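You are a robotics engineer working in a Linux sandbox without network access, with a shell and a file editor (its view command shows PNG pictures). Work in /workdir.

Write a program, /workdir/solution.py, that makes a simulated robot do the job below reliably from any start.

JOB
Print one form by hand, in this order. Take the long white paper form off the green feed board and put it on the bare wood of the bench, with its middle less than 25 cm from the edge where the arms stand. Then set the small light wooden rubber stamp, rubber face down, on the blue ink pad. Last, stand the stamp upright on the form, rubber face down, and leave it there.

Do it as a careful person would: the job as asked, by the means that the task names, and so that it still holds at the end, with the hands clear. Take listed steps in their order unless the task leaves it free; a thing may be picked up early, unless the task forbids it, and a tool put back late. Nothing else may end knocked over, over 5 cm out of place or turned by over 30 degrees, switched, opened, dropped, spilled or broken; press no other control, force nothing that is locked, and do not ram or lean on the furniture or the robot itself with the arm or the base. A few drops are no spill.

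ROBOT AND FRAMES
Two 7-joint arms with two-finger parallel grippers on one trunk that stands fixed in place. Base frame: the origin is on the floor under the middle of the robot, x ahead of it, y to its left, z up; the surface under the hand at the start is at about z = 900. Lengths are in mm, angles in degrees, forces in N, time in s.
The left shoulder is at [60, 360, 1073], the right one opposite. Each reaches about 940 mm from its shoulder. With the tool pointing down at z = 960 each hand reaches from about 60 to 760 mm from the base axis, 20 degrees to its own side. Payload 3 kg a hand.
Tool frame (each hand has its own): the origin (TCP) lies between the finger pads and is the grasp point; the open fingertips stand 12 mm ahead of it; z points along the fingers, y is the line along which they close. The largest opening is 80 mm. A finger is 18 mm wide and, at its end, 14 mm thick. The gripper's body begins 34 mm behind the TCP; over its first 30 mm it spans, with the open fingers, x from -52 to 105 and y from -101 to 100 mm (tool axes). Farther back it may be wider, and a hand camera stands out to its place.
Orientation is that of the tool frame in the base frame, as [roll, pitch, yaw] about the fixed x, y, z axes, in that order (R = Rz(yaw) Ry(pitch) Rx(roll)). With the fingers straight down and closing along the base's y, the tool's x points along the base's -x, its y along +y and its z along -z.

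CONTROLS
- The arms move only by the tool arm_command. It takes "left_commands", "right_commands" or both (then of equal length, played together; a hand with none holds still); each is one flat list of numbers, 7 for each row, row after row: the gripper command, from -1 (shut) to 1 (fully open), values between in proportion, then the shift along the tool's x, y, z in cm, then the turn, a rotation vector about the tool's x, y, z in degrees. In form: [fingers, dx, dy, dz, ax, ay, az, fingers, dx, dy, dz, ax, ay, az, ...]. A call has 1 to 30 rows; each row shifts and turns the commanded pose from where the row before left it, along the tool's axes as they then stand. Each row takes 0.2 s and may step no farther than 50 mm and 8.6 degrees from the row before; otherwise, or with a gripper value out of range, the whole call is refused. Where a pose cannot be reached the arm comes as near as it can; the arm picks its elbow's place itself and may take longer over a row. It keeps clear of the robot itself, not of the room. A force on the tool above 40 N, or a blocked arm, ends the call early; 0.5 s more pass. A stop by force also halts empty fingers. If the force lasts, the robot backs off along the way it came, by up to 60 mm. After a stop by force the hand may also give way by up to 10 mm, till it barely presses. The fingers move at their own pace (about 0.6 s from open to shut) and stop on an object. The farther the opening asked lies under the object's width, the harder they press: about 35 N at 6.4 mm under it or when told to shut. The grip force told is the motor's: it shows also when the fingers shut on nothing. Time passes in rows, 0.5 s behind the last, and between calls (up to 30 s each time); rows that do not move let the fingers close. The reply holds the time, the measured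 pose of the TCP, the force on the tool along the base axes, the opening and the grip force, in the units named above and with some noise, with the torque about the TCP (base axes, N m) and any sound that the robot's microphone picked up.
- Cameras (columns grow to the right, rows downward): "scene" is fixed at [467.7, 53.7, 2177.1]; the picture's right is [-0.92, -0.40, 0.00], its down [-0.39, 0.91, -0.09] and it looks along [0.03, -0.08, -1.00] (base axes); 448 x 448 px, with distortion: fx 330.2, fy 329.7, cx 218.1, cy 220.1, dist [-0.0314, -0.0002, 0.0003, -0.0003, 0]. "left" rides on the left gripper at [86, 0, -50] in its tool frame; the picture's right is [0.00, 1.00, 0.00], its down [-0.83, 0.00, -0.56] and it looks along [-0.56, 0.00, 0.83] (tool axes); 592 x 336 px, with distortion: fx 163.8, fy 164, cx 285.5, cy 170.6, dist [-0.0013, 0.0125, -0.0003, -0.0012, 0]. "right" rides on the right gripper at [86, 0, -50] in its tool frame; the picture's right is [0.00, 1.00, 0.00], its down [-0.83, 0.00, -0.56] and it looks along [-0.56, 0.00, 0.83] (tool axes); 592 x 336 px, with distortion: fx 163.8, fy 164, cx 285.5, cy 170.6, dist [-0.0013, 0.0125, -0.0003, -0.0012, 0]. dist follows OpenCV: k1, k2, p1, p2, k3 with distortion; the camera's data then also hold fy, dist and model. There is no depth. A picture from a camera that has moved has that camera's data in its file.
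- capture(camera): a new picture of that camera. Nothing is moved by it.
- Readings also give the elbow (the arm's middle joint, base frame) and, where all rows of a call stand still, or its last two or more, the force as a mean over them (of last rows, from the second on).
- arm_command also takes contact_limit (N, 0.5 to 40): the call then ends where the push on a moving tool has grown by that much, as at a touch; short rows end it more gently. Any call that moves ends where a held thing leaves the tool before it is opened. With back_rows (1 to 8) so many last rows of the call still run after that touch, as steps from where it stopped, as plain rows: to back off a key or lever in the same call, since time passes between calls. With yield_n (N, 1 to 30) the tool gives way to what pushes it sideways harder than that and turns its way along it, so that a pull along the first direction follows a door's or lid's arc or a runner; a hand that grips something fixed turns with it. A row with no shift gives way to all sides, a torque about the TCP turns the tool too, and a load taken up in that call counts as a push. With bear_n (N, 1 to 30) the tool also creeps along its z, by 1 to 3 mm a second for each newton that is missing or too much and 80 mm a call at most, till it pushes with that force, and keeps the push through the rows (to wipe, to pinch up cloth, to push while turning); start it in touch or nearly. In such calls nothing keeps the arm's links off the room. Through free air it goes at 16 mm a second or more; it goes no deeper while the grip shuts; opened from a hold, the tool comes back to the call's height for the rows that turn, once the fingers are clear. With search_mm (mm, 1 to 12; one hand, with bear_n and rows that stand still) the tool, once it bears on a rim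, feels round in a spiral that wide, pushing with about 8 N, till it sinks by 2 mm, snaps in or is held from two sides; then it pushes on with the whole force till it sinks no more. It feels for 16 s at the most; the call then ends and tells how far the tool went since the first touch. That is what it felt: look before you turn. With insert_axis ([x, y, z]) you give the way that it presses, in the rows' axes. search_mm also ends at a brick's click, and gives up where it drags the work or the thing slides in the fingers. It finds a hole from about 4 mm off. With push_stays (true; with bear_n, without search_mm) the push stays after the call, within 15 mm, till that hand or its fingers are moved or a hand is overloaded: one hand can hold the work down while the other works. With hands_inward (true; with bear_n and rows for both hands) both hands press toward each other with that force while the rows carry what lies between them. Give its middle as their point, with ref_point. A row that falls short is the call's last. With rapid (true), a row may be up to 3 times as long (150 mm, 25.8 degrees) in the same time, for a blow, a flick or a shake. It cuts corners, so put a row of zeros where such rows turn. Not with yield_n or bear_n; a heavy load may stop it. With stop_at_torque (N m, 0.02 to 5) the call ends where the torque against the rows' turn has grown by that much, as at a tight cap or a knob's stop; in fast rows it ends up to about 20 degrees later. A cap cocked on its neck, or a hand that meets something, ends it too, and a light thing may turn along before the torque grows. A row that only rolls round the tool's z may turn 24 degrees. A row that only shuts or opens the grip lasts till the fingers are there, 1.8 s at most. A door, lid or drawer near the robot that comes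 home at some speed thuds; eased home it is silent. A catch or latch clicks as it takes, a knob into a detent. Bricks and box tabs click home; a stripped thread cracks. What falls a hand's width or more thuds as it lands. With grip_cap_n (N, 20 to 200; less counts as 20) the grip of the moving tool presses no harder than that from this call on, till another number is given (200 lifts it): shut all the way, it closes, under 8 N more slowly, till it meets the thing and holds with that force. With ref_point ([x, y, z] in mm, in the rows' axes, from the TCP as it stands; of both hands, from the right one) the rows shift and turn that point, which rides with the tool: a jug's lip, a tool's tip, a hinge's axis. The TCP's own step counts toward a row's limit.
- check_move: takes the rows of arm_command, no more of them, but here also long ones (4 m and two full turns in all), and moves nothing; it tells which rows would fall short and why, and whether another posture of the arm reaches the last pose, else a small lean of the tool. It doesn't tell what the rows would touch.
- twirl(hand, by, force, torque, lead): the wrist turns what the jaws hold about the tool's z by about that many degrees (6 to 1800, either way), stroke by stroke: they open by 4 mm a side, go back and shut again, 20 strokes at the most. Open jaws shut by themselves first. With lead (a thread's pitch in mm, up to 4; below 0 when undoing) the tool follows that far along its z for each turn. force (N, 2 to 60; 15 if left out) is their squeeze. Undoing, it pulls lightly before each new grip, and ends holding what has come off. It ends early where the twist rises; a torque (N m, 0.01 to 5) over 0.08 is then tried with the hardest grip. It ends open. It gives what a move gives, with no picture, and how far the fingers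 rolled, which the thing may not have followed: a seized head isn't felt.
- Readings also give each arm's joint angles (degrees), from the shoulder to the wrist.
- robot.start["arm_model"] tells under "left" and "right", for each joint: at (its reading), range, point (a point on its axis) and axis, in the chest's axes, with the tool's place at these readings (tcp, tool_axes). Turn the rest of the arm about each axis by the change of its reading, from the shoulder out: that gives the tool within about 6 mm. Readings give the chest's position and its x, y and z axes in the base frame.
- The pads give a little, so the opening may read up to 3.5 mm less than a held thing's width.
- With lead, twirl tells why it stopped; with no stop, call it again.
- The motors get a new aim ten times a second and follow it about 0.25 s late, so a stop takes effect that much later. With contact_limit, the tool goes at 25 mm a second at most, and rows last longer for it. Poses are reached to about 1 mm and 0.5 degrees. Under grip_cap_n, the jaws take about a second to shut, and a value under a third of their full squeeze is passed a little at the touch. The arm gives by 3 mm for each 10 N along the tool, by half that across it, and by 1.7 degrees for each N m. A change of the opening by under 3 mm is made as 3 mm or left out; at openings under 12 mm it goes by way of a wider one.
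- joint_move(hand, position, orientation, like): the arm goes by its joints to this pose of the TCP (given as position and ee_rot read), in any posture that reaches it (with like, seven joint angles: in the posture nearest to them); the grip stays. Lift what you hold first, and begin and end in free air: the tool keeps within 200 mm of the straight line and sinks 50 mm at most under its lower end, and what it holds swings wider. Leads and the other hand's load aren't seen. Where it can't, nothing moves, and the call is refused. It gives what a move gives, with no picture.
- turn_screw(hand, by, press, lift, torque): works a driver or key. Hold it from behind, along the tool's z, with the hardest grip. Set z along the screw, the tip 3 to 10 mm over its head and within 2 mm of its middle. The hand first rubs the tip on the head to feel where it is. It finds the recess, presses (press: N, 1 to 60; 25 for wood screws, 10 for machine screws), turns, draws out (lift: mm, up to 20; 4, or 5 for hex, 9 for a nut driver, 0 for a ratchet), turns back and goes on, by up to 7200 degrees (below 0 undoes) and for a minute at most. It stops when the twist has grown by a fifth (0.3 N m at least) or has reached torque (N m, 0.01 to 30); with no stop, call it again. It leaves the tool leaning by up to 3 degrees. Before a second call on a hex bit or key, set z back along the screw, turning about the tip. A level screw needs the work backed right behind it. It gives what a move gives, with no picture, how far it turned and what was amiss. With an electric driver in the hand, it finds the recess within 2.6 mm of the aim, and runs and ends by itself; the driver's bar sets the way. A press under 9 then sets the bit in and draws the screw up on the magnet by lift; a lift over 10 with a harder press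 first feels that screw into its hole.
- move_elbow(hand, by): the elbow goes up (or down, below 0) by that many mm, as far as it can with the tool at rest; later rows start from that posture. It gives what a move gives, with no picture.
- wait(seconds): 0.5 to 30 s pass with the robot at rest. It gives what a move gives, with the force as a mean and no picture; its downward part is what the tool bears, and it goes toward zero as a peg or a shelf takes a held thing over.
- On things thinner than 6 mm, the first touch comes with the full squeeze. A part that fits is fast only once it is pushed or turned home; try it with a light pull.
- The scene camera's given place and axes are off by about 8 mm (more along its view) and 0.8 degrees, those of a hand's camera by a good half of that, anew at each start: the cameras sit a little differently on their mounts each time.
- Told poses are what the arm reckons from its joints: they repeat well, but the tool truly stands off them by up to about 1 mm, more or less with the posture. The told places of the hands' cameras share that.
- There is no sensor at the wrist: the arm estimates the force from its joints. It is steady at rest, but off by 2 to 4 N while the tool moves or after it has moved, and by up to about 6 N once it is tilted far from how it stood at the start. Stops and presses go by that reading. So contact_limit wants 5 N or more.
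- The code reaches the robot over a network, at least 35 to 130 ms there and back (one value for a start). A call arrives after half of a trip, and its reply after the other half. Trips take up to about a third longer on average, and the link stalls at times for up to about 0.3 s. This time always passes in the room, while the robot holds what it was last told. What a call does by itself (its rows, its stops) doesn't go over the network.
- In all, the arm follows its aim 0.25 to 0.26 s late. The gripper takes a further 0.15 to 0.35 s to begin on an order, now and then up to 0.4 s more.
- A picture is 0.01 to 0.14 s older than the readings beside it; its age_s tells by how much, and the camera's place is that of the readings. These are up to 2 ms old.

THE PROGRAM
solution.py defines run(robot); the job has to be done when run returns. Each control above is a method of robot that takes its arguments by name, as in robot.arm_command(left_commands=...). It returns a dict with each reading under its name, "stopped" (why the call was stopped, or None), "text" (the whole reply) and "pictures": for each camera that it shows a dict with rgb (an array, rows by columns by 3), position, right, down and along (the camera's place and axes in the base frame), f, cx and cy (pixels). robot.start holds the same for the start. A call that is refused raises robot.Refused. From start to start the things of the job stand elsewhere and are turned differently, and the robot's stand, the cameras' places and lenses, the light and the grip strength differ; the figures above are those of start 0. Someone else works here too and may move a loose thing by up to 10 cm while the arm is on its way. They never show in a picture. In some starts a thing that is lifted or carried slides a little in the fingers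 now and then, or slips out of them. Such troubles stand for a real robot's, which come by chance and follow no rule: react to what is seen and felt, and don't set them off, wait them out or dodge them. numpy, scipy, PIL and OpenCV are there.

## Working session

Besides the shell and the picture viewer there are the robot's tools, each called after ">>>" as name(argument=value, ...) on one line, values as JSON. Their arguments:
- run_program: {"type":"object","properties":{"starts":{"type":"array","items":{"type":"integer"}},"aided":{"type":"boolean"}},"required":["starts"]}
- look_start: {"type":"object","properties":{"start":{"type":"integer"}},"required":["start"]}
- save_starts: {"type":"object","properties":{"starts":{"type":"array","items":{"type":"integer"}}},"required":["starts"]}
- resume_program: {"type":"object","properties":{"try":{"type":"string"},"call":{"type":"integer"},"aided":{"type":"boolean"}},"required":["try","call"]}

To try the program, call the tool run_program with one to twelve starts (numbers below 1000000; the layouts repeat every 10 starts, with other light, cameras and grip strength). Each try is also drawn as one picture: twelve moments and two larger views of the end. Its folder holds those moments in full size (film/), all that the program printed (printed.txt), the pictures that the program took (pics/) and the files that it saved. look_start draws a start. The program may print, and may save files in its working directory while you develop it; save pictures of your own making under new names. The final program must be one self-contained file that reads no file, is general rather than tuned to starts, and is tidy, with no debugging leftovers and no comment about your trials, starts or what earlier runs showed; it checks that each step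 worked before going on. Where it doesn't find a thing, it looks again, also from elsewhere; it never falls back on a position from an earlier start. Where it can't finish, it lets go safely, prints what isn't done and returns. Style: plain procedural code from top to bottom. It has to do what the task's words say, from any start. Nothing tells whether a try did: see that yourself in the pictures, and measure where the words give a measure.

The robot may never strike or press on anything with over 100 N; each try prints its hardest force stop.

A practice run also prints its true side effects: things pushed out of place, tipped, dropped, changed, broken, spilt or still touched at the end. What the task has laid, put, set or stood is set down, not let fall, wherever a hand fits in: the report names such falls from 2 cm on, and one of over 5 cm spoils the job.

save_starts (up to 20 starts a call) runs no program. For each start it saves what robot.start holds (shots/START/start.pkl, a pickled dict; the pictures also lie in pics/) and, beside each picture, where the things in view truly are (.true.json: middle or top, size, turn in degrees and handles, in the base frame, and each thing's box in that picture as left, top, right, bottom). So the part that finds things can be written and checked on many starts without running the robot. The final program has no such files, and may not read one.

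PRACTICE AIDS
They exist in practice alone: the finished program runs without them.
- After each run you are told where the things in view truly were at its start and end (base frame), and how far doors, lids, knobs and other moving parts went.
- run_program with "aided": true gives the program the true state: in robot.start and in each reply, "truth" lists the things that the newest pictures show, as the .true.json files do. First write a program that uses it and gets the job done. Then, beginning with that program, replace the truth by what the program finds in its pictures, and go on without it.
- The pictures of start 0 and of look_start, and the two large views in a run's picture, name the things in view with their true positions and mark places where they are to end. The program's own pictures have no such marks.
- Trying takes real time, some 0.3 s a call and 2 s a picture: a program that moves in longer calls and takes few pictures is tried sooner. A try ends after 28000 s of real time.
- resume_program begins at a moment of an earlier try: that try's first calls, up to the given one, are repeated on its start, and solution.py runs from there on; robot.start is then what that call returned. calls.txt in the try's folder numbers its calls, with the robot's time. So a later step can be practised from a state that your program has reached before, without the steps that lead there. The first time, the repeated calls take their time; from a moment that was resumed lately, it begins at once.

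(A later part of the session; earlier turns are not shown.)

View /workdir/dev/m.png

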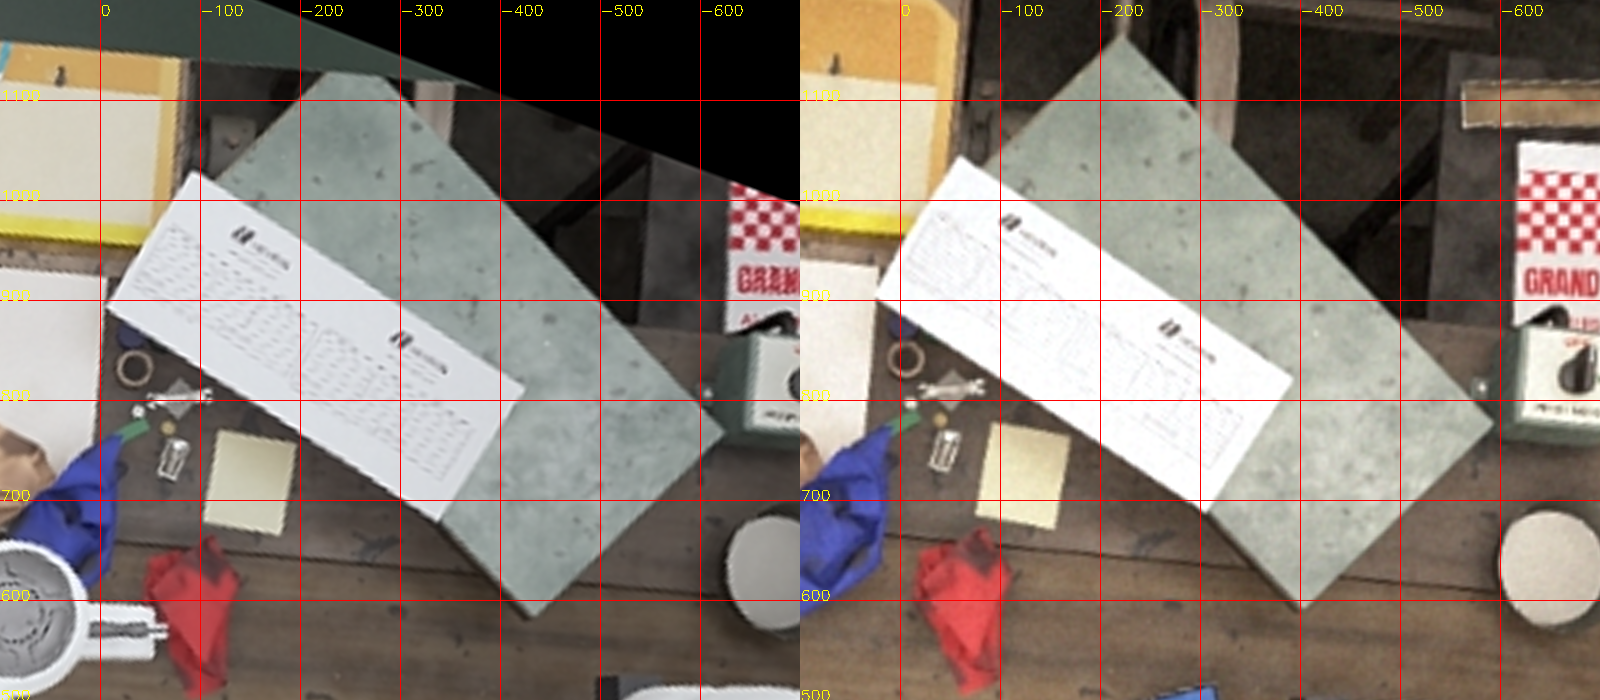

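```bash
cd /workdir; cat > dev/lib.py <<'E'
import numpy as np, cv2, pickle
from scipy.spatial.transform import Rotation as Rot
from scipy.optimize import least_squares
S = {}
GRIP = {"left": 80.0, "right": 80.0}
def note(r):
    S.update({k: v for k, v in r.items()})
    return r
def pose(hand):
    return np.array(S[hand + "_position"], float), Rot.from_euler("xyz", S[hand + "_ee_rot"], degrees=True).as_matrix()
def rz(a): return Rot.from_euler("z", a, degrees=True).as_matrix()
def ry(a): return Rot.from_euler("y", a, degrees=True).as_matrix()
def rx(a): return Rot.from_euler("x", a, degrees=True).as_matrix()
DOWN = np.diag([-1.0, 1.0, -1.0])
def tool(heading=0, lean=0, roll=0):
    return rz(heading) @ ry(-lean) @ DOWN @ rz(roll)
def rows_to(p0, R0, p1, R1, grip, step, turn):
    rv = Rot.from_matrix(R0.T @ R1).as_rotvec(degrees=True)
    n = max(1, int(np.ceil(max(np.linalg.norm(p1 - p0) / step, np.linalg.norm(rv) / turn))))
    out = []
    for i in range(n):
        R = R0 @ Rot.from_rotvec(rv * i / n, degrees=True).as_matrix()
        out.append([grip / 40 - 1, *(R.T @ (p1 - p0) / n / 10), *(rv / n)])
    return out
def send(robot, hand, rows, **kw):
    for i in range(0, len(rows), 30):
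        r = note(robot.arm_command(**{hand + "_commands": [float(v) for row in rows[i:i + 30] for v in row]}, **kw))
        if r["stopped"]:
            print("stopped:", r["stopped"]); break
    return r
def move(robot, hand, p=None, R=None, step=45, turn=8, **kw):
    p0, R0 = pose(hand)
    p = p0 if p is None else np.array(p, float); R = R0 if R is None else R
    r = send(robot, hand, rows_to(p0, R0, p, R, GRIP[hand], step, turn), **kw)
    q, Q = pose(hand)
    print(hand, "t", S["time"], "at", q, "err", (q - p).round(1), round(np.degrees(Rot.from_matrix(Q.T @ R).magnitude()), 1), "F", S[hand + "_wrist_force"], "w", S[hand + "_grip_width"], "q", S[hand + "_joint angles"])
    return r
def fingers(robot, hand, w, **kw):
    GRIP[hand] = w
    r = send(robot, hand, [[w / 40 - 1, 0, 0, 0, 0, 0, 0]], **kw)
    print("fingers", S[hand + "_grip_width"], S[hand + "_grip_force"], S[hand + "_wrist_force"])
    return r
NP = [0]
def shot(robot, cam, name=""):
    r = note(robot.capture(camera=cam))
    pic = r["pictures"][cam]
    pickle.dump(r, open(f"cap_{NP[0]:02d}_{cam}_{name}.pkl", "wb")); NP[0] += 1
    return pic
def truth(name):
    for t in S["truth"]:
        if t["name"] == name: return t
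def fk(model, q):
    R = np.eye(3); t = np.zeros(3); pts = []
    for a, p, ax, v in zip(model["at"], model["point"], model["axis"], q):
        p = np.array(p); ax = np.array(ax) / np.linalg.norm(ax)
        pts.append(R @ p + t + [0, 0, 1073])
        J = Rot.from_rotvec(ax * (v - a), degrees=True).as_matrix()
        t = t + R @ (p - J @ p); R = R @ J
    return R @ np.array(model["tcp"]) + t + [0, 0, 1073], R @ np.array(model["tool_axes"]).T, pts
def ik(model, p, R, q0):
    lo, hi = np.array(model["range"]).T
    def res(q):
        a, A, _ = fk(model, q)
        return np.r_[a - p, 5 * Rot.from_matrix(A.T @ R).as_rotvec(degrees=True), 0.01 * (q - q0)]
    s = least_squares(res, np.clip(q0, lo + 3, hi - 3), bounds=(lo + 2, hi - 2))
    return s.x, np.linalg.norm(s.fun[:6])
E
cat > dev/e1.py <<'E'
def run(robot):
    note(robot.start)
    print([ (k) for k in robot.start], type(robot.start["truth"]))
    st = np.array(truth("rubber stamp")["centre"]); sy = truth("rubber stamp")["yaw"]
    r = move(robot, "left", [320, 250, 1300], tool())
    print(r["text"], list(r["pictures"]))
    move(robot, "right", [320, -350, 1300], tool())
    shot(robot, "left", "survey"); shot(robot, "right", "survey"); shot(robot, "scene")
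    move(robot, "left", [st[0], st[1], 1080], tool())
    shot(robot, "left", "over")
    move(robot, "left", [st[0] - 20, st[1], 1010], tool())
    shot(robot, "left", "low")
    move(robot, "left", [st[0] - 90, st[1], 990], tool(0, 25))
    shot(robot, "left", "side")
    move(robot, "right", [373, -588, 1080], tool())
    shot(robot, "right", "pad")
    move(robot, "left", [420, 150, 1150], tool(0, 0))
    move(robot, "right", [520, -200, 1200], tool(-20, 20))
    shot(robot, "right", "form")
    move(robot, "right", [400, -150, 1130], tool(90, 45))
    move(robot, "left", [400, 100, 1100], tool(-90, 0))
    shot(robot, "right", "hand")
    print(S["text"])
E
cat dev/lib.py dev/e1.py > solution.py
python - <<'E'
import sys; sys.path.insert(0,'/workdir/dev')
from lib import *
import json
for s in (0,1,7,8,9,4):
    st=pickle.load(open(f'/workdir/shots/{s}/start.pkl','rb'))
    T={t['name']:t for t in json.load(open(f'/workdir/shots/{s}/pics/000_scene.true.json'))['things']}
    c=np.array(T['overtime form']['own_corners']); m=(c[0]+c[1])/2; e=c[0]-c[1]; h=np.degrees(np.arctan2(e[1],e[0]))-90
    m[2]=995
    for hand in ('left','right'):
        for roll in (90,-90):
            q,err=ik(st['arm_model'][hand],m,tool(h,60,roll),np.array(st[hand+'_joint angles']))
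            print(s,hand,roll,round(h),q.round(),round(err,1),fk(st['arm_model'][hand],q)[2][4].round(),fk(st['arm_model'][hand],q)[2][3].round())
E
```

```text
0 left 90 -23 [ 27.  48.  -5.  72. -91.  -2.   4.] 0.0 [ 667.   93. 1104.] [ 321.  235. 1224.]
0 left -90 -23 [ 41.  49.  -7.  83.  39. -12.  62.] 0.0 [ 577.   -8. 1031.] [ 288.  178. 1220.]
0 right 90 -23 [ 59.  66. -50.  57. 162. -31.  -9.] 54.3 [ 624.   46. 1099.] [ 275. -126. 1150.]
0 right -90 -23 [ 32.  38.  -6.  87. -78.  41.  19.] 0.0 [ 610.  -68. 1124.] [ 283. -229. 1272.]
1 left 90 -33 [ 28.  61.   7.  58. -50.   2. -46.] 0.0 [ 649.   -6. 1044.] [ 334.  201. 1154.]
1 left -90 -33 [ 45.  61. -12.  61.  27.  -1.  75.] 0.0 [ 594.  -71. 1025.] [ 294.  147. 1155.]
1 right 90 -33 [ 57.  64. -53.  66. 162. -31.  -7.] 42.1 [ 655.  -34. 1099.] [ 283. -141. 1167.]
1 right -90 -33 [ 24.  32.  -4.  96. -81.  43.  24.] 0.0 [ 613. -152. 1130.] [ 278. -269. 1298.]
7 left 90 -33 [ 26.  63.  10.  56. -46.   3. -53.] 0.0 [ 657.    3. 1037.] [ 340.  209. 1145.]
7 left -90 -33 [42. 62. -8. 59. 25. -0. 74.] 0.0 [ 609.  -58. 1025.] [ 305.  158. 1150.]
7 right 90 -33 [ 55.  65. -52.  62. 162. -31.  -6.] 53.7 [ 660.  -29. 1097.] [ 290. -144. 1159.]
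7 right -90 -33 [ 25.  35.  -4.  91. -79.  44.  22.] 0.0 [ 626. -138. 1127.] [ 288. -261. 1285.]
8 left 90 -28 [ 35.  49.  -3.  71. -87.   3.   1.] 0.0 [6.2e+02 1.0e+00 1.1e+03] [ 303.  198. 1220.]
8 left -90 -28 [ 57.  52. -20.  80.  39.  -9.  73.] 0.0 [ 528.  -80. 1026.] [ 246.  126. 1205.]
8 right 90 -28 [ 65.  60. -55.  75. 162. -31.  -7.] 11.5 [ 614.  -11. 1106.] [ 247. -119. 1191.]
8 right -90 -28 [ 18.  23.   5. 108. -91.  43.  30.] 0.0 [ 562. -154. 1137.] [ 249. -291. 1331.]
9 left 90 -31 [ 19.  41.  -4.  95. -44. -22. -53.] 0.0 [ 635.  204. 1037.] [ 318.  280. 1257.]
9 left -90 -31 [ 38.  39. -14.  85. 119.   8. -23.] 0.0 [ 611.   63. 1128.] [ 277.  214. 1269.]
9 right 90 -31 [ 83.  97. -96.  82.  75.  43. 117.] 86.5 [ 560.   36. 1061.] [ 179.  -58. 1042.]
9 right -90 -31 [ 45.  54. -12.  61. -58.  57.  11.] 0.0 [ 600.   63. 1113.] [ 287. -160. 1195.]
4 left 90 -29 [ 25.  46.  -8.  85. -47. -16. -44.] 0.0 [ 656.  157. 1046.] [ 323.  251. 1233.]
4 left -90 -29 [ 36.  46.  -5.  74. 106.  -1. -11.] 0.0 [ 616.    7. 1113.] [ 296.  200. 1233.]
4 right 90 -29 [ 61.  69. -51.  54. 162. -31.  -3.] 103.5 [ 609.   73. 1087.] [ 269. -117. 1136.]
4 right -90 -29 [ 38.  48.  -8.  70. -66.  51.  13.] 0.0 [ 618.    7. 1116.] [ 295. -189. 1223.]
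```

>>> run_program(starts=[0], aided=true)

```text
start 0: the program ran to its end; ended at 23 s after 19 calls; force stops 0; side effects: none; picture: runs/002_start0/film.png
truly, at the start (base frame, mm): overtime form middle [867.0, -87.0, 985.0], its own corners [[873.0, 126.0, 964.0], [715.0, -240.0, 986.0], [862.0, -302.0, 987.0], [1018.0, 66.0, 986.0]], 100% lying open; front bench strip top [347.0, -44.0, 900.0], turned -85.0 degrees; rubber stamp middle [513.0, 415.0, 939.0], turned -110.0 degrees; stamp pad top [373.0, -588.0, 914.0], turned 5.0 degrees; rag middle [662.0, 116.0, 919.0], its own corners [[674.0, 125.0, 900.0], [758.0, 84.0, 920.0], [719.0, 129.0, 958.0], [549.0, 152.0, 900.0]], 26% lying open; rag middle [596.0, -21.0, 918.0], its own corners [[600.0, -19.0, 900.0], [635.0, 33.0, 914.0], [601.0, 26.0, 918.0], [493.0, -39.0, 903.0]], 20% lying open; rag middle [688.0, 230.0, 913.0], its own corners [[690.0, 247.0, 901.0], [689.0, 148.0, 900.0], [675.0, 258.0, 922.0], [706.0, 341.0, 900.0]], 26% lying open; numbering head middle [743.0, 26.0, 912.0], turned -97.0 degrees; plastic spacer middle [763.0, 81.0, 903.0], turned -51.0 degrees; ink pad middle [370.0, -552.0, 908.0], turned 5.0 degrees
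truly, at the end (base frame, mm): overtime form middle [867.0, -87.0, 985.0], its own corners [[873.0, 126.0, 964.0], [715.0, -240.0, 986.0], [862.0, -302.0, 987.0], [1018.0, 66.0, 986.0]], 100% lying open; front bench strip top [347.0, -44.0, 900.0], turned -85.0 degrees; rubber stamp middle [513.0, 415.0, 939.0], turned -110.0 degrees; stamp pad top [373.0, -588.0, 914.0], turned 5.0 degrees; rag middle [596.0, -21.0, 918.0], its own corners [[600.0, -19.0, 900.0], [635.0, 33.0, 914.0], [601.0, 26.0, 918.0], [493.0, -39.0, 903.0]], 20% lying open; rag middle [662.0, 116.0, 919.0], its own corners [[674.0, 125.0, 900.0], [758.0, 84.0, 920.0], [719.0, 129.0, 958.0], [549.0, 152.0, 900.0]], 26% lying open; rag middle [688.0, 230.0, 913.0], its own corners [[690.0, 247.0, 901.0], [689.0, 148.0, 900.0], [675.0, 258.0, 922.0], [706.0, 341.0, 900.0]], 26% lying open; numbering head middle [743.0, 26.0, 912.0], turned -97.0 degrees; numbering head plunger middle [757.0, 25.0, 920.0], slid to -0.0 (shut 0.0, open 2.0); plastic spacer middle [763.0, 81.0, 903.0], turned -51.0 degrees; packing board middle [736.0, -61.0, 902.0], its own corners [[686.0, -19.0, 900.0], [687.0, -104.0, 900.0], [787.0, -103.0, 900.0], [786.0, -18.0, 900.0]], 100% lying open; bolt middle [789.0, 71.0, 906.0], turned -85.0 degrees
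truly, parts that move: numbering head plunger slides from 0 (shut) to 2 (open) mm: -0 at the start, -0 to -0 on the way, -0 at the end; feed board turns from 0 (shut) to 35 (open) degrees: -0 at the start, -0 to -0 on the way, -0 at the end
eft_position', 'left_ee_rot', 'left_wrist_force', 'left_moment', 'left_grip_width', 'left_grip_force', 'left_joint angles', 'left_elbow', 'right_position', 'right_ee_rot', 'right_wrist_force', 'right_moment', 'right_grip_width', 'right_grip_force', 'right_joint angles', 'right_elbow', 'chest position', 'chest axes', 'truth', 'pictures', 'arm_model'] <class 'list'>
left t 1.8 at [ 319.2  250.1 1299.6] err [-0.8  0.1 -0.4] 0.2 F [0.2, 0.5, -1.3] w 79.9 q [19.2, -45.9, 2.0, 124.9, 1.5, 100.7, 20.8]
time: 1.8
left_position: [319.2, 250.1, 1299.6]
left_ee_rot: [-179.9, 0.2, 180.0]
left_wrist_force: [0.2, 0.5, -1.3]
left_moment: [-0.13, 0.24, 0.23]
left_grip_width: 79.9
left_grip_force: 0.1
left_joint angles: [19.2, -45.9, 2.0, 124.9, 1.5, 100.7, 20.8]
left_elbow: [-101.2, 412.9, 1352.0]
right_position: [550.7, -347.6, 1237.2]
right_ee_rot: [180.0, -0.1, -180.0]
right_wrist_force: [0.1, -1.0, 1.3]
right_moment: [0.06, 0.01, 0.04]
right_grip_width: 79.9
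right_grip_force: 0.1
right_joint angles: [3.0, -12.4, -1.3, 108.0, -0.3, 84.5, 1.7]
right_elbow: [73.1, -361.0, 1399.0]
left joints allow a turn about the tool's z of: [330.0, -250.0]
chest position: [0.4, -0.1, 1073.0]
chest axes: [[1.0, 0.0, -0.0003], [0.0, 1.0, 0.0002], [0.0003, -0.0002, 1.0]] []
right t 3.5 at [ 319.3 -349.8 1299.5] err [-0.7  0.2 -0.5] 0.3 F [3.1, -0.9, -0.1] w 79.9 q [2.8, -49.4, -0.3, 126.7, -0.3, 102.4, 2.6]
left t 5.9 at [ 512.5  415.2 1079.4] err [-0.5  0.2 -0.6] 0.1 F [1.1, -0.2, -0.8] w 79.9 q [14.2, -17.1, -19.8, 134.8, -6.5, 61.6, -1.8]
left t 6.9 at [ 493.5  414.4 1011.6] err [ 0.5 -0.6  1.6] 0.1 F [-0.4, -2.0, -0.8] w 79.9 q [13.4, -15.5, -20.3, 144.1, -6.9, 50.7, -1.9]
left t 8.4 at [422.9 415.  989.8] err [-0.1  0.  -0.2] 0.3 F [0.1, -1.9, -0.7] w 79.9 q [3.5, -35.4, -19.4, 173.8, -17.7, 16.0, 1.0]
right t 10.6 at [ 372.1 -588.1 1080.5] err [-0.9 -0.1  0.5] 0.2 F [0.2, 1.0, 0.3] w 79.9 q [-3.9, -33.1, -29.3, 145.4, -16.9, 65.4, -21.9]
left t 13.4 at [ 421.3  150.7 1149.2] err [ 1.3  0.7 -0.8] 0.2 F [1.9, -2.0, 0.3] w 79.9 q [24.3, -25.4, 5.0, 132.9, 2.1, 72.6, 28.1]
right t 16.8 at [ 520.3 -200.5 1200.7] err [ 0.3 -0.5  0.7] 0.2 F [0.2, 0.9, -1.5] w 79.9 q [6.0, -23.2, 15.0, 127.9, -8.2, 59.4, 43.8]
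right t 20.3 at [ 400.  -150.2 1130.3] err [ 0.  -0.2  0.3] 0.1 F [1.3, -1.7, -1.4] w 79.9 q [61.2, -48.3, -39.5, 155.2, 15.9, 43.9, -72.8]
left t 23.4 at [ 400.6   99.3 1100.4] err [ 0.6 -0.7  0.4] 0.4 F [0.9, -1.3, -1.0] w 79.9 q [40.6, -21.8, -3.0, 137.0, -0.9, 65.0, -51.7]
taken
```

```bash
cd /workdir; ls runs/002_start0 runs/002_start0/pics | head -60; cat > dev/mm.py <<'E'
import sys,cv2,numpy as np
# usage: mm.py cols scale files...
cols=int(sys.argv[1]); sc=float(sys.argv[2]); ims=[cv2.imread(f) for f in sys.argv[3:]]
ims=[cv2.resize(i,None,fx=sc,fy=sc,interpolation=cv2.INTER_CUBIC if sc>1 else cv2.INTER_AREA) for i in ims]
H=max(i.shape[0] for i in ims); W=max(i.shape[1] for i in ims)
rows=(len(ims)+cols-1)//cols
out=np.zeros((rows*H,cols*W,3),'u1')
for k,(i,f) in enumerate(zip(ims,sys.argv[3:])):
    cv2.putText(i,f.split('/')[-1][:-4],(3,14),0,.5,(0,255,255),1)
    out[k//cols*H:k//cols*H+i.shape[0],k%cols*W:k%cols*W+i.shape[1]]=i
cv2.imwrite('/workdir/dev/m.png',out)
E
python dev/mm.py 2 1.3 $(ls runs/002_start0/pics/*.png | grep -v scene | grep -v 000_)
```

```text
runs/002_start0:
calls.txt
cap_00_left_survey.pkl
cap_01_right_survey.pkl
cap_02_scene_.pkl
cap_03_left_over.pkl
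cap_04_left_low.pkl
cap_05_left_side.pkl
cap_06_right_pad.pkl
cap_07_right_form.pkl
cap_08_right_hand.pkl
film
film.png
pics
printed.txt
solution.py

runs/002_start0/pics:
000_left.json
000_left.png
000_right.json
000_right.png
000_scene.json
000_scene.png
003_left.json
003_left.png
004_right.json
004_right.png
005_scene.json
005_scene.png
007_left.json
007_left.png
009_left.json
009_left.png
011_left.json
011_left.png
014_right.json
014_right.png
018_right.json
018_right.png
022_right.json
022_right.png
```

View /workdir/dev/m.png

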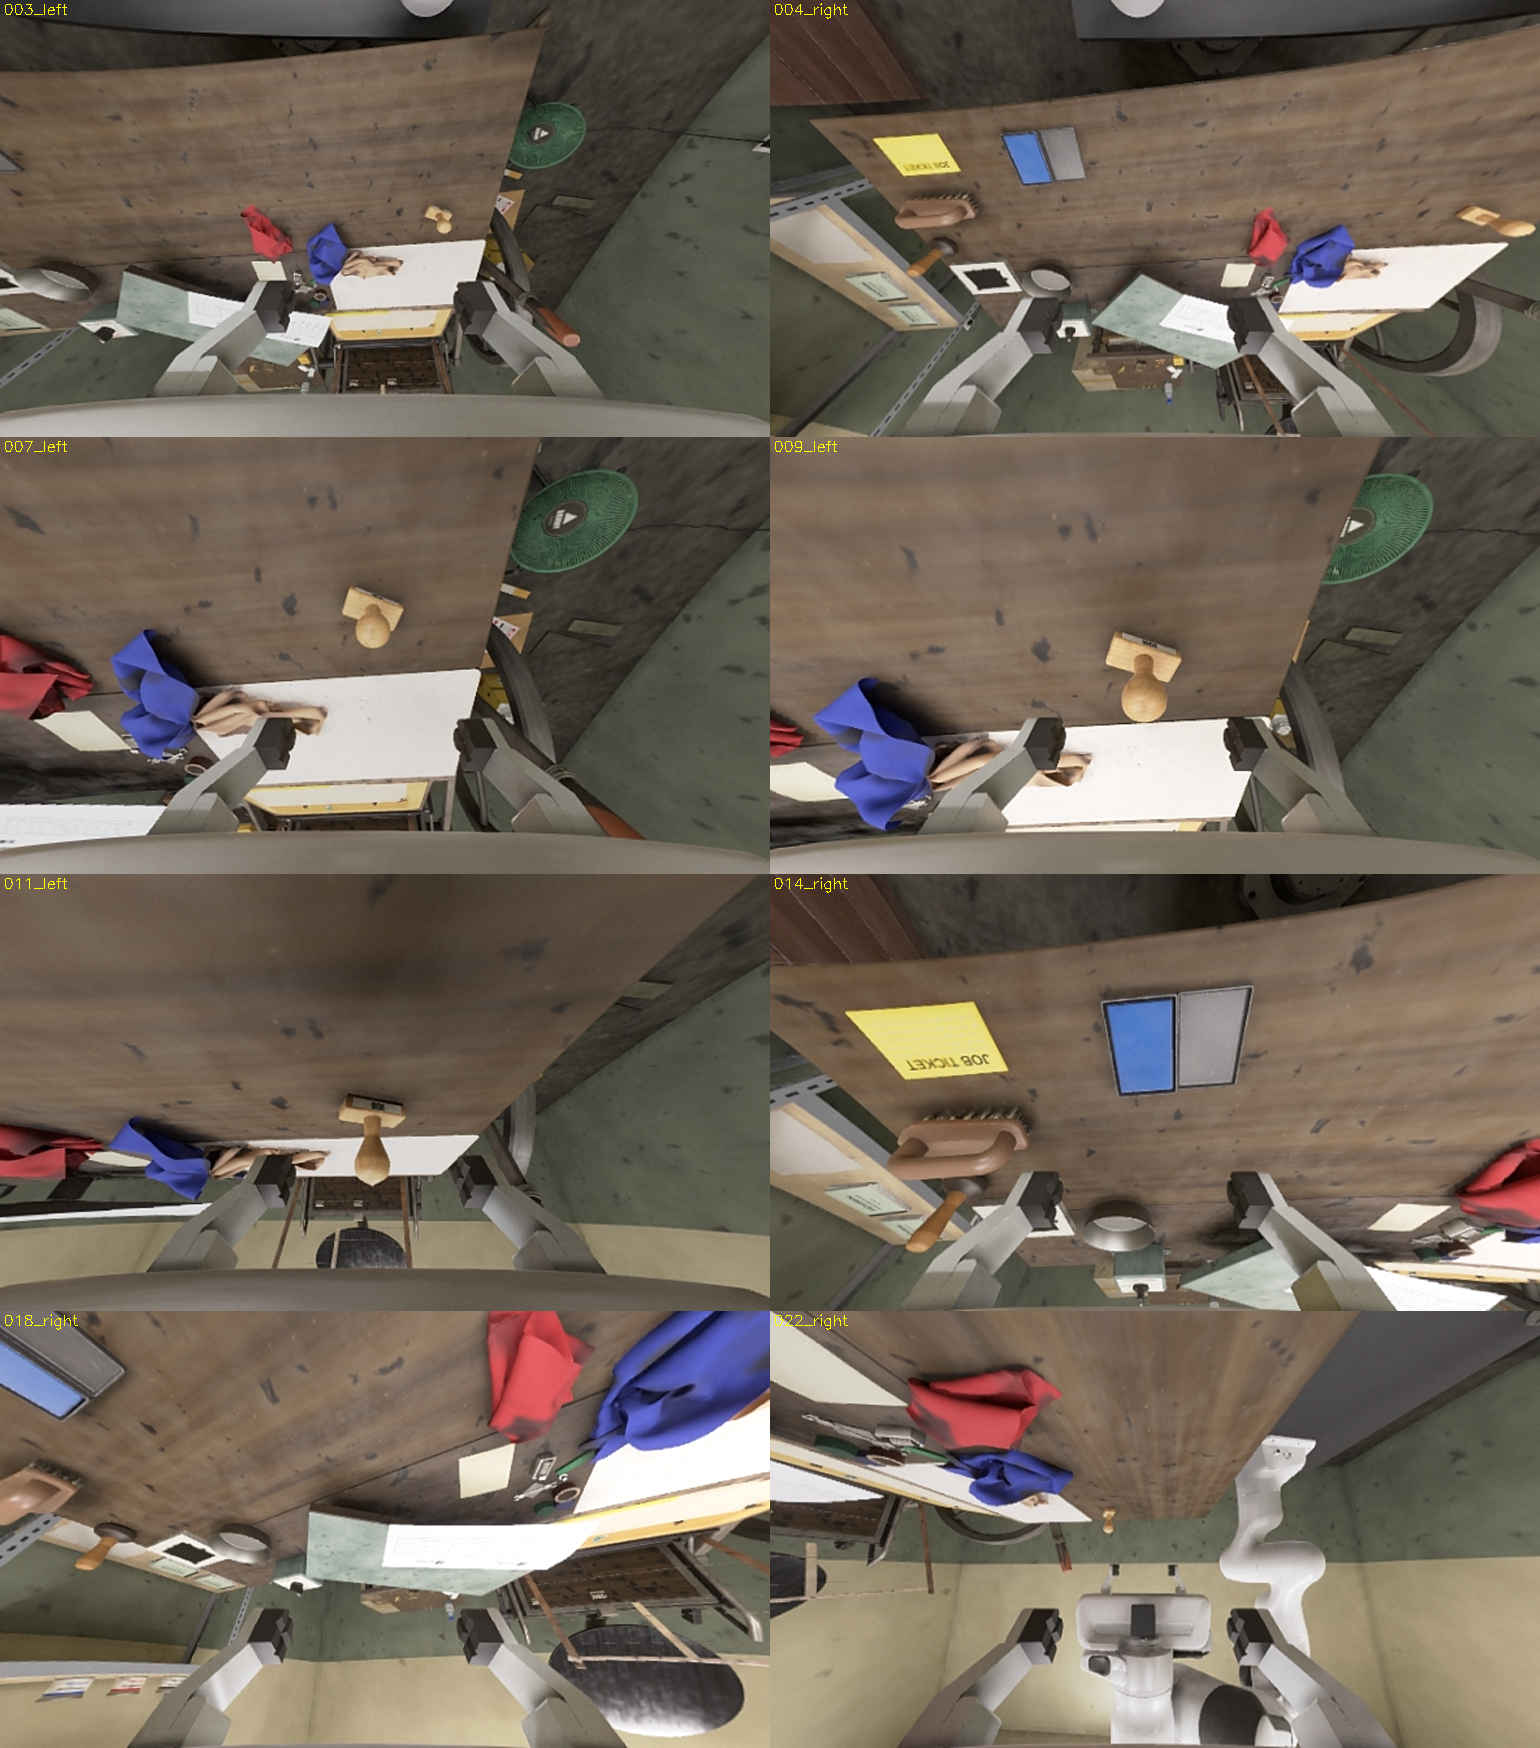

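```bash
cd /workdir; cat > dev/e2.py <<'E'
def form(tag):
    t = truth("overtime form")
    print(tag, t and (t["centre"], t["own_corners"], t["lies_open"]))
def run(robot):
    note(robot.start)
    c = np.array(truth("overtime form")["own_corners"]); m = (c[0] + c[1]) / 2; e = c[0] - c[1]
    h = np.degrees(np.arctan2(e[1], e[0])) - 90
    n = rz(h)[:, 0]
    g = m + 14 * n; g[2] = 996
    R = tool(h, 60, -90)
    move(robot, "left", [640, 330, 1130], tool(-70, 35))
    GRIP["right"] = 60
    move(robot, "right", g - 70 * R[:, 2] + [0, 0, 100], R)
    move(robot, "right", g - 50 * R[:, 2], R)
    shot(robot, "right", "pre")
    move(robot, "right", g, R, step=10)
    shot(robot, "right", "at"); shot(robot, "left", "at"); form("at")
    fingers(robot, "right", 0)
    shot(robot, "right", "shut"); shot(robot, "left", "shut"); form("shut")
    move(robot, "right", g + [0, 0, 70], R, step=15)
    shot(robot, "left", "up1"); form("up1")
    move(robot, "right", g + [0, 0, 200], R, step=20)
    shot(robot, "left", "up2"); form("up2")
    move(robot, "left", [450, 450, 1130], tool(-80, 45))
    move(robot, "right", [400, 0, 1170], tool(5, 50, -90), step=25, turn=4)
    shot(robot, "left", "over"); shot(robot, "right", "over"); form("over")
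E
cat dev/lib.py dev/e2.py > solution.py
```

```text
(no output)
```

>>> run_program(starts=[0], aided=true)

```text
start 0: the program ran to its end; ended at 21 s after 18 calls; force stops 0; side effects: form is still touched; picture: runs/003_start0/film.png
truly, at the start (base frame, mm): overtime form middle [867.0, -87.0, 985.0], its own corners [[873.0, 126.0, 964.0], [715.0, -240.0, 986.0], [862.0, -302.0, 987.0], [1018.0, 66.0, 986.0]], 100% lying open; front bench strip top [347.0, -44.0, 900.0], turned -85.0 degrees; rubber stamp middle [513.0, 415.0, 939.0], turned -110.0 degrees; stamp pad top [373.0, -588.0, 914.0], turned 5.0 degrees; rag middle [662.0, 116.0, 919.0], its own corners [[674.0, 125.0, 900.0], [758.0, 84.0, 920.0], [719.0, 129.0, 958.0], [549.0, 152.0, 900.0]], 26% lying open; rag middle [596.0, -21.0, 918.0], its own corners [[600.0, -19.0, 900.0], [635.0, 33.0, 914.0], [601.0, 26.0, 918.0], [493.0, -39.0, 903.0]], 20% lying open; rag middle [688.0, 230.0, 913.0], its own corners [[690.0, 247.0, 901.0], [689.0, 148.0, 900.0], [675.0, 258.0, 922.0], [706.0, 341.0, 900.0]], 26% lying open; numbering head middle [743.0, 26.0, 912.0], turned -97.0 degrees; plastic spacer middle [763.0, 81.0, 903.0], turned -51.0 degrees; ink pad middle [370.0, -552.0, 908.0], turned 5.0 degrees
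truly, at the end (base frame, mm): overtime form middle [411.0, 1.0, 1075.0], its own corners [[284.0, 92.0, 1054.0], [305.0, -111.0, 1051.0], [436.0, -114.0, 960.0], [411.0, 122.0, 962.0]], 52% lying open; front bench strip top [347.0, -44.0, 900.0], turned -85.0 degrees; rubber stamp middle [513.0, 415.0, 939.0], turned -110.0 degrees; stamp pad top [373.0, -588.0, 914.0], turned 5.0 degrees; rag middle [596.0, -21.0, 918.0], its own corners [[600.0, -19.0, 900.0], [635.0, 33.0, 914.0], [601.0, 26.0, 918.0], [493.0, -39.0, 903.0]], 20% lying open; rag middle [662.0, 116.0, 919.0], its own corners [[674.0, 125.0, 900.0], [758.0, 84.0, 920.0], [719.0, 129.0, 958.0], [549.0, 152.0, 900.0]], 26% lying open; rag middle [688.0, 230.0, 913.0], its own corners [[690.0, 247.0, 901.0], [689.0, 148.0, 900.0], [675.0, 258.0, 922.0], [706.0, 341.0, 900.0]], 26% lying open; numbering head middle [743.0, 26.0, 912.0], turned -97.0 degrees; packing board middle [736.0, -61.0, 902.0], its own corners [[686.0, -19.0, 900.0], [687.0, -104.0, 900.0], [787.0, -103.0, 900.0], [786.0, -18.0, 900.0]], 100% lying open
truly, parts that move: feed board turns from 0 (shut) to 35 (open) degrees: -0 at the start, -0 to -0 on the way, -0 at the end; numbering head plunger slides from 0 (shut) to 2 (open) mm: -0 at the start, -0 to -0 on the way, -0 at the end
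left t 2.6 at [ 639.5  329.9 1129.9] err [-0.5 -0.1 -0.1] 0.2 F [-0.4, -2.1, -1.9] w 79.9 q [14.2, -0.9, -20.0, 115.8, 38.9, 61.8, -94.0]
right t 6.1 at [ 751.8  -39.8 1131.2] err [ 0.6 -1.3  0.2] 0.2 F [0.5, 1.1, -3.9] w 59.9 q [21.9, 24.1, 12.3, 90.6, -75.0, 52.0, 8.4]
right t 7.3 at [ 766.6  -45.1 1022.9] err [-0.5  0.3  1.9] 0.3 F [1.1, -0.5, -2.8] w 59.9 q [23.4, 32.8, 8.9, 91.1, -83.7, 48.6, 19.9]
right t 9.8 at [806.8 -61.9 994.2] err [-0.1  0.6 -1.8] 0.3 F [-0.3, 0.1, -3.0] w 59.9 q [21.6, 39.8, 7.5, 83.7, -84.1, 45.6, 18.4]
at ([867.0, -87.0, 984.0], [[873.0, 126.0, 963.0], [715.0, -240.0, 985.0], [862.0, -302.0, 985.0], [1018.0, 66.0, 986.0]], 1.0)
fingers 1.5 35.3 [-0.3, 0.1, -3.0]
shut ([869.0, -88.0, 987.0], [[874.0, 127.0, 996.0], [717.0, -241.0, 994.0], [864.0, -303.0, 985.0], [1020.0, 65.0, 986.0]], 1.0)
right t 13.3 at [ 806.6  -62.2 1066.4] err [-0.3  0.3  0.4] 0.4 F [1.1, 1.2, -2.8] w 1.5 q [20.7, 34.4, 8.9, 83.5, -79.4, 46.7, 11.1]
up1 ([857.0, -83.0, 1024.0], [[870.0, 128.0, 1068.0], [718.0, -241.0, 1066.0], [844.0, -294.0, 985.0], [997.0, 76.0, 986.0]], 0.87)
right t 15.3 at [ 808.   -62.3 1196.3] err [1.1 0.2 0.3] 0.3 F [2.0, 1.9, -2.0] w 1.5 q [19.8, 29.4, 11.8, 75.4, -68.8, 53.0, -4.6]
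up2 ([833.0, -73.0, 1102.0], [[768.0, 63.0, 1063.0], [692.0, -119.0, 1060.0], [819.0, -186.0, 989.0], [901.0, 15.0, 988.0]], 0.51)
left t 16.9 at [ 450.   449.9 1130. ] err [ 0.  -0.1  0. ] 0.2 F [1.8, -0.4, -1.7] w 79.9 q [3.8, -24.3, -31.7, 136.4, 31.5, 79.4, -114.3]
right t 20.8 at [ 3.9890e+02 -7.0000e-01  1.1711e+03] err [-1.1 -0.7  1.1] 0.2 F [1.0, 0.1, -2.1] w 1.5 q [32.6, -28.0, 18.7, 143.2, -47.2, 35.9, -10.6]
over ([411.0, 1.0, 1075.0], [[284.0, 92.0, 1055.0], [304.0, -110.0, 1051.0], [436.0, -114.0, 960.0], [411.0, 122.0, 962.0]], 0.52)
```

```bash
cd /workdir; python dev/mm.py 3 0.9 $(ls runs/003_start0/pics/*.png | grep -v scene | grep -v 000_)
```

```text
(no output)
```

View /workdir/dev/m.png

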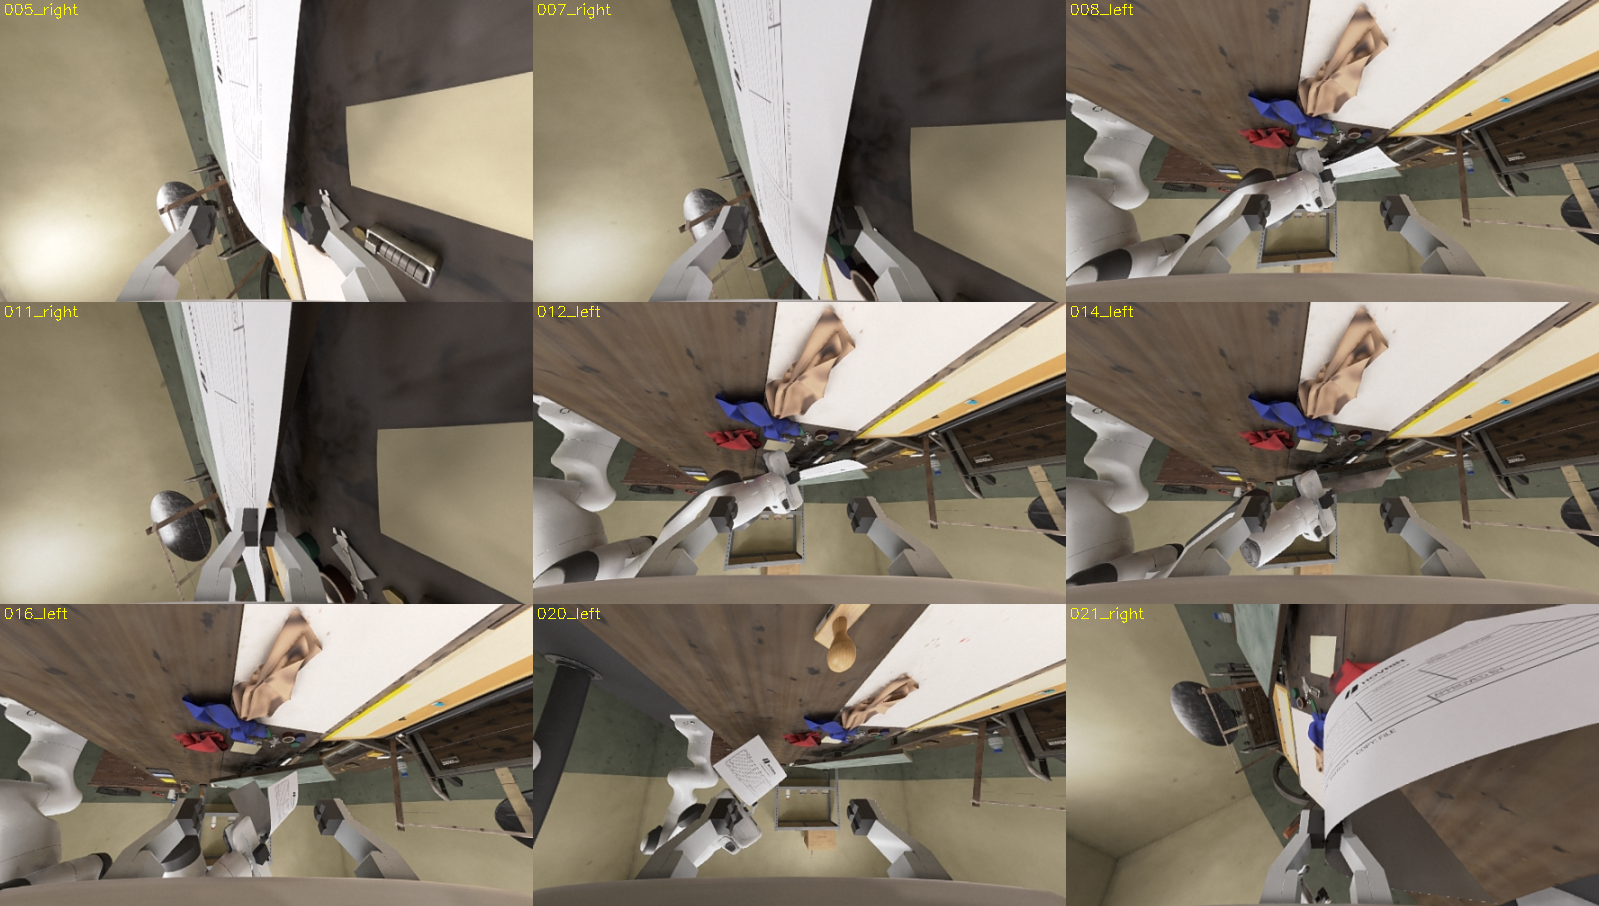

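```bash
cd /workdir; cat >> dev/lib.py <<'E'
def path(robot, hand, pts, step=45, turn=8, **kw):
    p0, R0 = pose(hand); rows = []
    for p, R in pts:
        p = np.array(p, float)
        rows += rows_to(p0, R0, p, R, GRIP[hand], step, turn); p0, R0 = p, R
    r = send(robot, hand, rows, **kw)
    q, Q = pose(hand)
    print(hand, "t", S["time"], "at", q, "err", (q - p).round(1), round(np.degrees(Rot.from_matrix(Q.T @ R).magnitude()), 1), "F", S[hand + "_wrist_force"], "w", S[hand + "_grip_width"], "q", S[hand + "_joint angles"])
    return r
def form(tag):
    t = truth("overtime form")
    print(tag, t and (t["centre"], t["own_corners"], t["lies_open"]))
E
cat > dev/e2.py <<'E'
def run(robot):
    note(robot.start)
    c = np.array(truth("overtime form")["own_corners"]); m = (c[0] + c[1]) / 2; e = c[0] - c[1]
    b = truth("front bench strip"); by = b["yaw"] + 90; U, V = rz(by)[:, 0], rz(by)[:, 1]; O = np.array(b["top"]) - 120 * U
    h = np.degrees(np.arctan2(e[1], e[0])) - 90
    n = rz(h)[:, 0]; Z = np.array([0, 0, 1.0])
    g = m + 14 * n; g[2] = 996
    R = tool(h, 60, -90)
    move(robot, "left", [560, 520, 1130], tool(-90, 20))
    GRIP["right"] = 60
    move(robot, "right", g - 70 * R[:, 2] + [0, 0, 100], R)
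    move(robot, "right", g - 50 * R[:, 2], R)
    move(robot, "right", g, R, step=10)
    fingers(robot, "right", 0)
    path(robot, "right", [(g + 60 * Z, tool(h, 45, -90)), (g + 120 * Z - 30 * n, tool(h, 25, -90)), (g + 150 * Z - 60 * n, tool(h, 10, -90))], step=15, turn=4)
    shot(robot, "left", "up1"); form("up1")
    move(robot, "right", g + 180 * Z - 120 * n, tool(h, 8, -90), step=20)
    shot(robot, "left", "up2"); form("up2")
    far = O + 210 * U + 100 * V
    move(robot, "right", far - 25 * U + 270 * Z, tool(by, 8, -90), step=25, turn=4)
    shot(robot, "left", "over"); form("over")
    move(robot, "right", far - 25 * U + 150 * Z, tool(by, 10, -90), step=20, turn=4)
    shot(robot, "left", "touch"); shot(robot, "right", "touch");form("touch")
    path(robot, "right", [(far - 60 * U + 125 * Z, tool(by, 18, -90)), (far - 100 * U + 90 * Z, tool(by, 25, -90))], step=12, turn=4)
    shot(robot, "left", "mid"); form("mid")
    path(robot, "right", [(far - 125 * U + 55 * Z, tool(by, 30, -90)), (far - 140 * U + 32 * Z, tool(by, 30, -90))], step=12, turn=4)
    shot(robot, "left", "down"); shot(robot, "right", "down"); form("down")
    fingers(robot, "right", 25)
    shot(robot, "right", "open"); form("open")
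    move(robot, "right", far - 190 * U + 34 * Z, step=10)
    shot(robot, "left", "out"); form("out")
    move(robot, "right", far - 190 * U + 150 * Z, step=30)
E
cat dev/lib.py dev/e2.py > solution.py
```

```text
(no output)
```

>>> run_program(starts=[0], aided=true)

```text
start 0: the program ran to its end; ended at 31 s after 24 calls; force stops 0; side effects: none; picture: runs/004_start0/film.png
truly, at the start (base frame, mm): overtime form middle [867.0, -87.0, 985.0], its own corners [[873.0, 126.0, 964.0], [715.0, -240.0, 986.0], [862.0, -302.0, 987.0], [1018.0, 66.0, 986.0]], 100% lying open; front bench strip top [347.0, -44.0, 900.0], turned -85.0 degrees; rubber stamp middle [513.0, 415.0, 939.0], turned -110.0 degrees; stamp pad top [373.0, -588.0, 914.0], turned 5.0 degrees; rag middle [662.0, 116.0, 919.0], its own corners [[674.0, 125.0, 900.0], [758.0, 84.0, 920.0], [719.0, 129.0, 958.0], [549.0, 152.0, 900.0]], 26% lying open; rag middle [596.0, -21.0, 918.0], its own corners [[600.0, -19.0, 900.0], [635.0, 33.0, 914.0], [601.0, 26.0, 918.0], [493.0, -39.0, 903.0]], 20% lying open; rag middle [688.0, 230.0, 913.0], its own corners [[690.0, 247.0, 901.0], [689.0, 148.0, 900.0], [675.0, 258.0, 922.0], [706.0, 341.0, 900.0]], 26% lying open; numbering head middle [743.0, 26.0, 912.0], turned -97.0 degrees; plastic spacer middle [763.0, 81.0, 903.0], turned -51.0 degrees; ink pad middle [370.0, -552.0, 908.0], turned 5.0 degrees
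truly, at the end (base frame, mm): overtime form middle [348.0, 57.0, 900.0], its own corners [[249.0, 248.0, 900.0], [288.0, -150.0, 900.0], [447.0, -134.0, 900.0], [408.0, 264.0, 900.0]], 100% lying open; front bench strip top [347.0, -44.0, 900.0], turned -85.0 degrees; rubber stamp middle [513.0, 415.0, 939.0], turned -110.0 degrees; stamp pad top [373.0, -588.0, 914.0], turned 5.0 degrees; rag middle [688.0, 230.0, 913.0], its own corners [[690.0, 247.0, 901.0], [689.0, 148.0, 900.0], [675.0, 258.0, 922.0], [706.0, 341.0, 900.0]], 26% lying open; rag middle [596.0, -21.0, 918.0], its own corners [[600.0, -19.0, 900.0], [635.0, 33.0, 914.0], [601.0, 26.0, 918.0], [493.0, -39.0, 903.0]], 20% lying open; rag middle [662.0, 116.0, 919.0], its own corners [[674.0, 125.0, 900.0], [758.0, 84.0, 920.0], [719.0, 129.0, 958.0], [549.0, 152.0, 900.0]], 26% lying open
truly, parts that move: feed board turns from 0 (shut) to 35 (open) degrees: -0 at the start, -0 to -0 on the way, -0 at the end; numbering head plunger slides from 0 (shut) to 2 (open) mm: -0 at the start, -0 to -0 on the way, -0 at the end
1, 24.2, 12.3, 90.4, -75.1, 52.3, 8.5]
right t 7.6 at [ 766.5  -44.9 1022.5] err [-0.6  0.5  1.5] 0.2 F [0.4, 1.2, -3.2] w 59.9 q [23.3, 32.8, 8.9, 91.1, -83.5, 48.3, 19.9]
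right t 10.1 at [807.6 -61.7 994.5] err [ 0.7  0.8 -1.5] 0.1 F [0.5, 1.4, -2.5] w 59.9 q [21.7, 39.9, 7.5, 83.5, -84.2, 45.5, 18.3]
fingers 1.5 35.2 [0.5, 1.4, -2.6]
right t 15.0 at [ 751.7  -38.2 1146.3] err [-0.1  0.6  0.3] 0.3 F [1.4, -1.4, -2.7] w 1.5 q [11.9, 43.1, 29.6, 49.4, -28.0, 85.8, -32.7]
up1 ([729.0, -29.0, 1070.0], [[717.0, 153.0, 1135.0], [594.0, -154.0, 1131.0], [635.0, -179.0, 979.0], [764.0, 145.0, 982.0]], 0.28)
right t 16.4 at [ 696.5  -15.1 1175.5] err [-0.2 -0.1 -0.5] 0.4 F [1.4, 0.4, -1.1] w 1.5 q [10.6, 33.8, 31.9, 60.4, -24.5, 86.0, -28.6]
up2 ([679.0, -8.0, 1102.0], [[690.0, 181.0, 1172.0], [552.0, -150.0, 1169.0], [585.0, -166.0, 1014.0], [725.0, 171.0, 1016.0]], 0.25)
right t 19.7 at [ 403.1   61.8 1171.2] err [0.1 0.5 1.2] 0.2 F [0.6, -1.1, -1.0] w 1.5 q [4.3, -9.9, 45.3, 113.1, 1.7, 68.1, -46.0]
over ([383.0, 60.0, 1096.0], [[286.0, 216.0, 1159.0], [323.0, -116.0, 1156.0], [378.0, -120.0, 1006.0], [337.0, 235.0, 1009.0]], 0.3)
right t 21.7 at [ 403.    61.  1049.9] err [-0.  -0.3 -0.1] 0.3 F [0.4, 0.9, -1.3] w 1.5 q [4.7, -3.9, 47.4, 127.0, -5.7, 49.1, -39.1]
touch ([397.0, 60.0, 980.0], [[352.0, 253.0, 1060.0], [409.0, -139.0, 1059.0], [389.0, -135.0, 900.0], [354.0, 252.0, 900.0]], 0.11)
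right t 24.1 at [328.   53.9 989.7] err [-0.3 -0.8 -0.3] 0.6 F [-0.6, 0.1, 0.7] w 1.5 q [2.3, -13.9, 58.5, 145.2, -18.1, 29.5, -19.2]
mid ([370.0, 58.0, 939.0], [[293.0, 251.0, 995.0], [340.0, -146.0, 997.0], [459.0, -133.0, 900.0], [413.0, 264.0, 900.0]], 0.76)
right t 26.1 at [289.1  51.3 932.9] err [0.6 0.  0.9] 0.1 F [2.0, -0.1, 0.4] w 1.5 q [-13.4, -15.2, 78.8, 150.3, -32.5, 21.1, 1.2]
down ([348.0, 57.0, 909.0], [[257.0, 249.0, 939.0], [294.0, -149.0, 935.0], [445.0, -134.0, 900.0], [406.0, 264.0, 900.0]], 0.96)
fingers 24.4 0.1 [1.3, 0.0, -0.3]
open ([349.0, 57.0, 906.0], [[253.0, 249.0, 924.0], [291.0, -149.0, 923.0], [447.0, -134.0, 900.0], [409.0, 264.0, 900.0]], 1.0)
right t 29.0 at [238.9  47.7 933.8] err [ 0.2  0.8 -0.2] 0.1 F [2.3, 0.0, -1.7] w 24.4 q [2.3, -19.1, 70.9, 154.0, -25.5, 23.2, 1.8]
out ([348.0, 57.0, 900.0], [[249.0, 248.0, 900.0], [288.0, -150.0, 900.0], [447.0, -134.0, 900.0], [408.0, 264.0, 900.0]], 1.0)
right t 31.1 at [ 238.2   46.8 1049.4] err [-0.5 -0.1 -0.6] 0.0 F [0.9, -0.4, -1.8] w 24.4 q [27.2, -29.9, 45.9, 149.7, -9.6, 39.8, -16.9]
```

```bash
cd /workdir; python dev/mm.py 3 0.85 $(ls runs/004_start0/pics/*.png | grep -v scene | grep -v 000_ | sed -n '1,2p;4,10p')
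```

```text
(no output)
```

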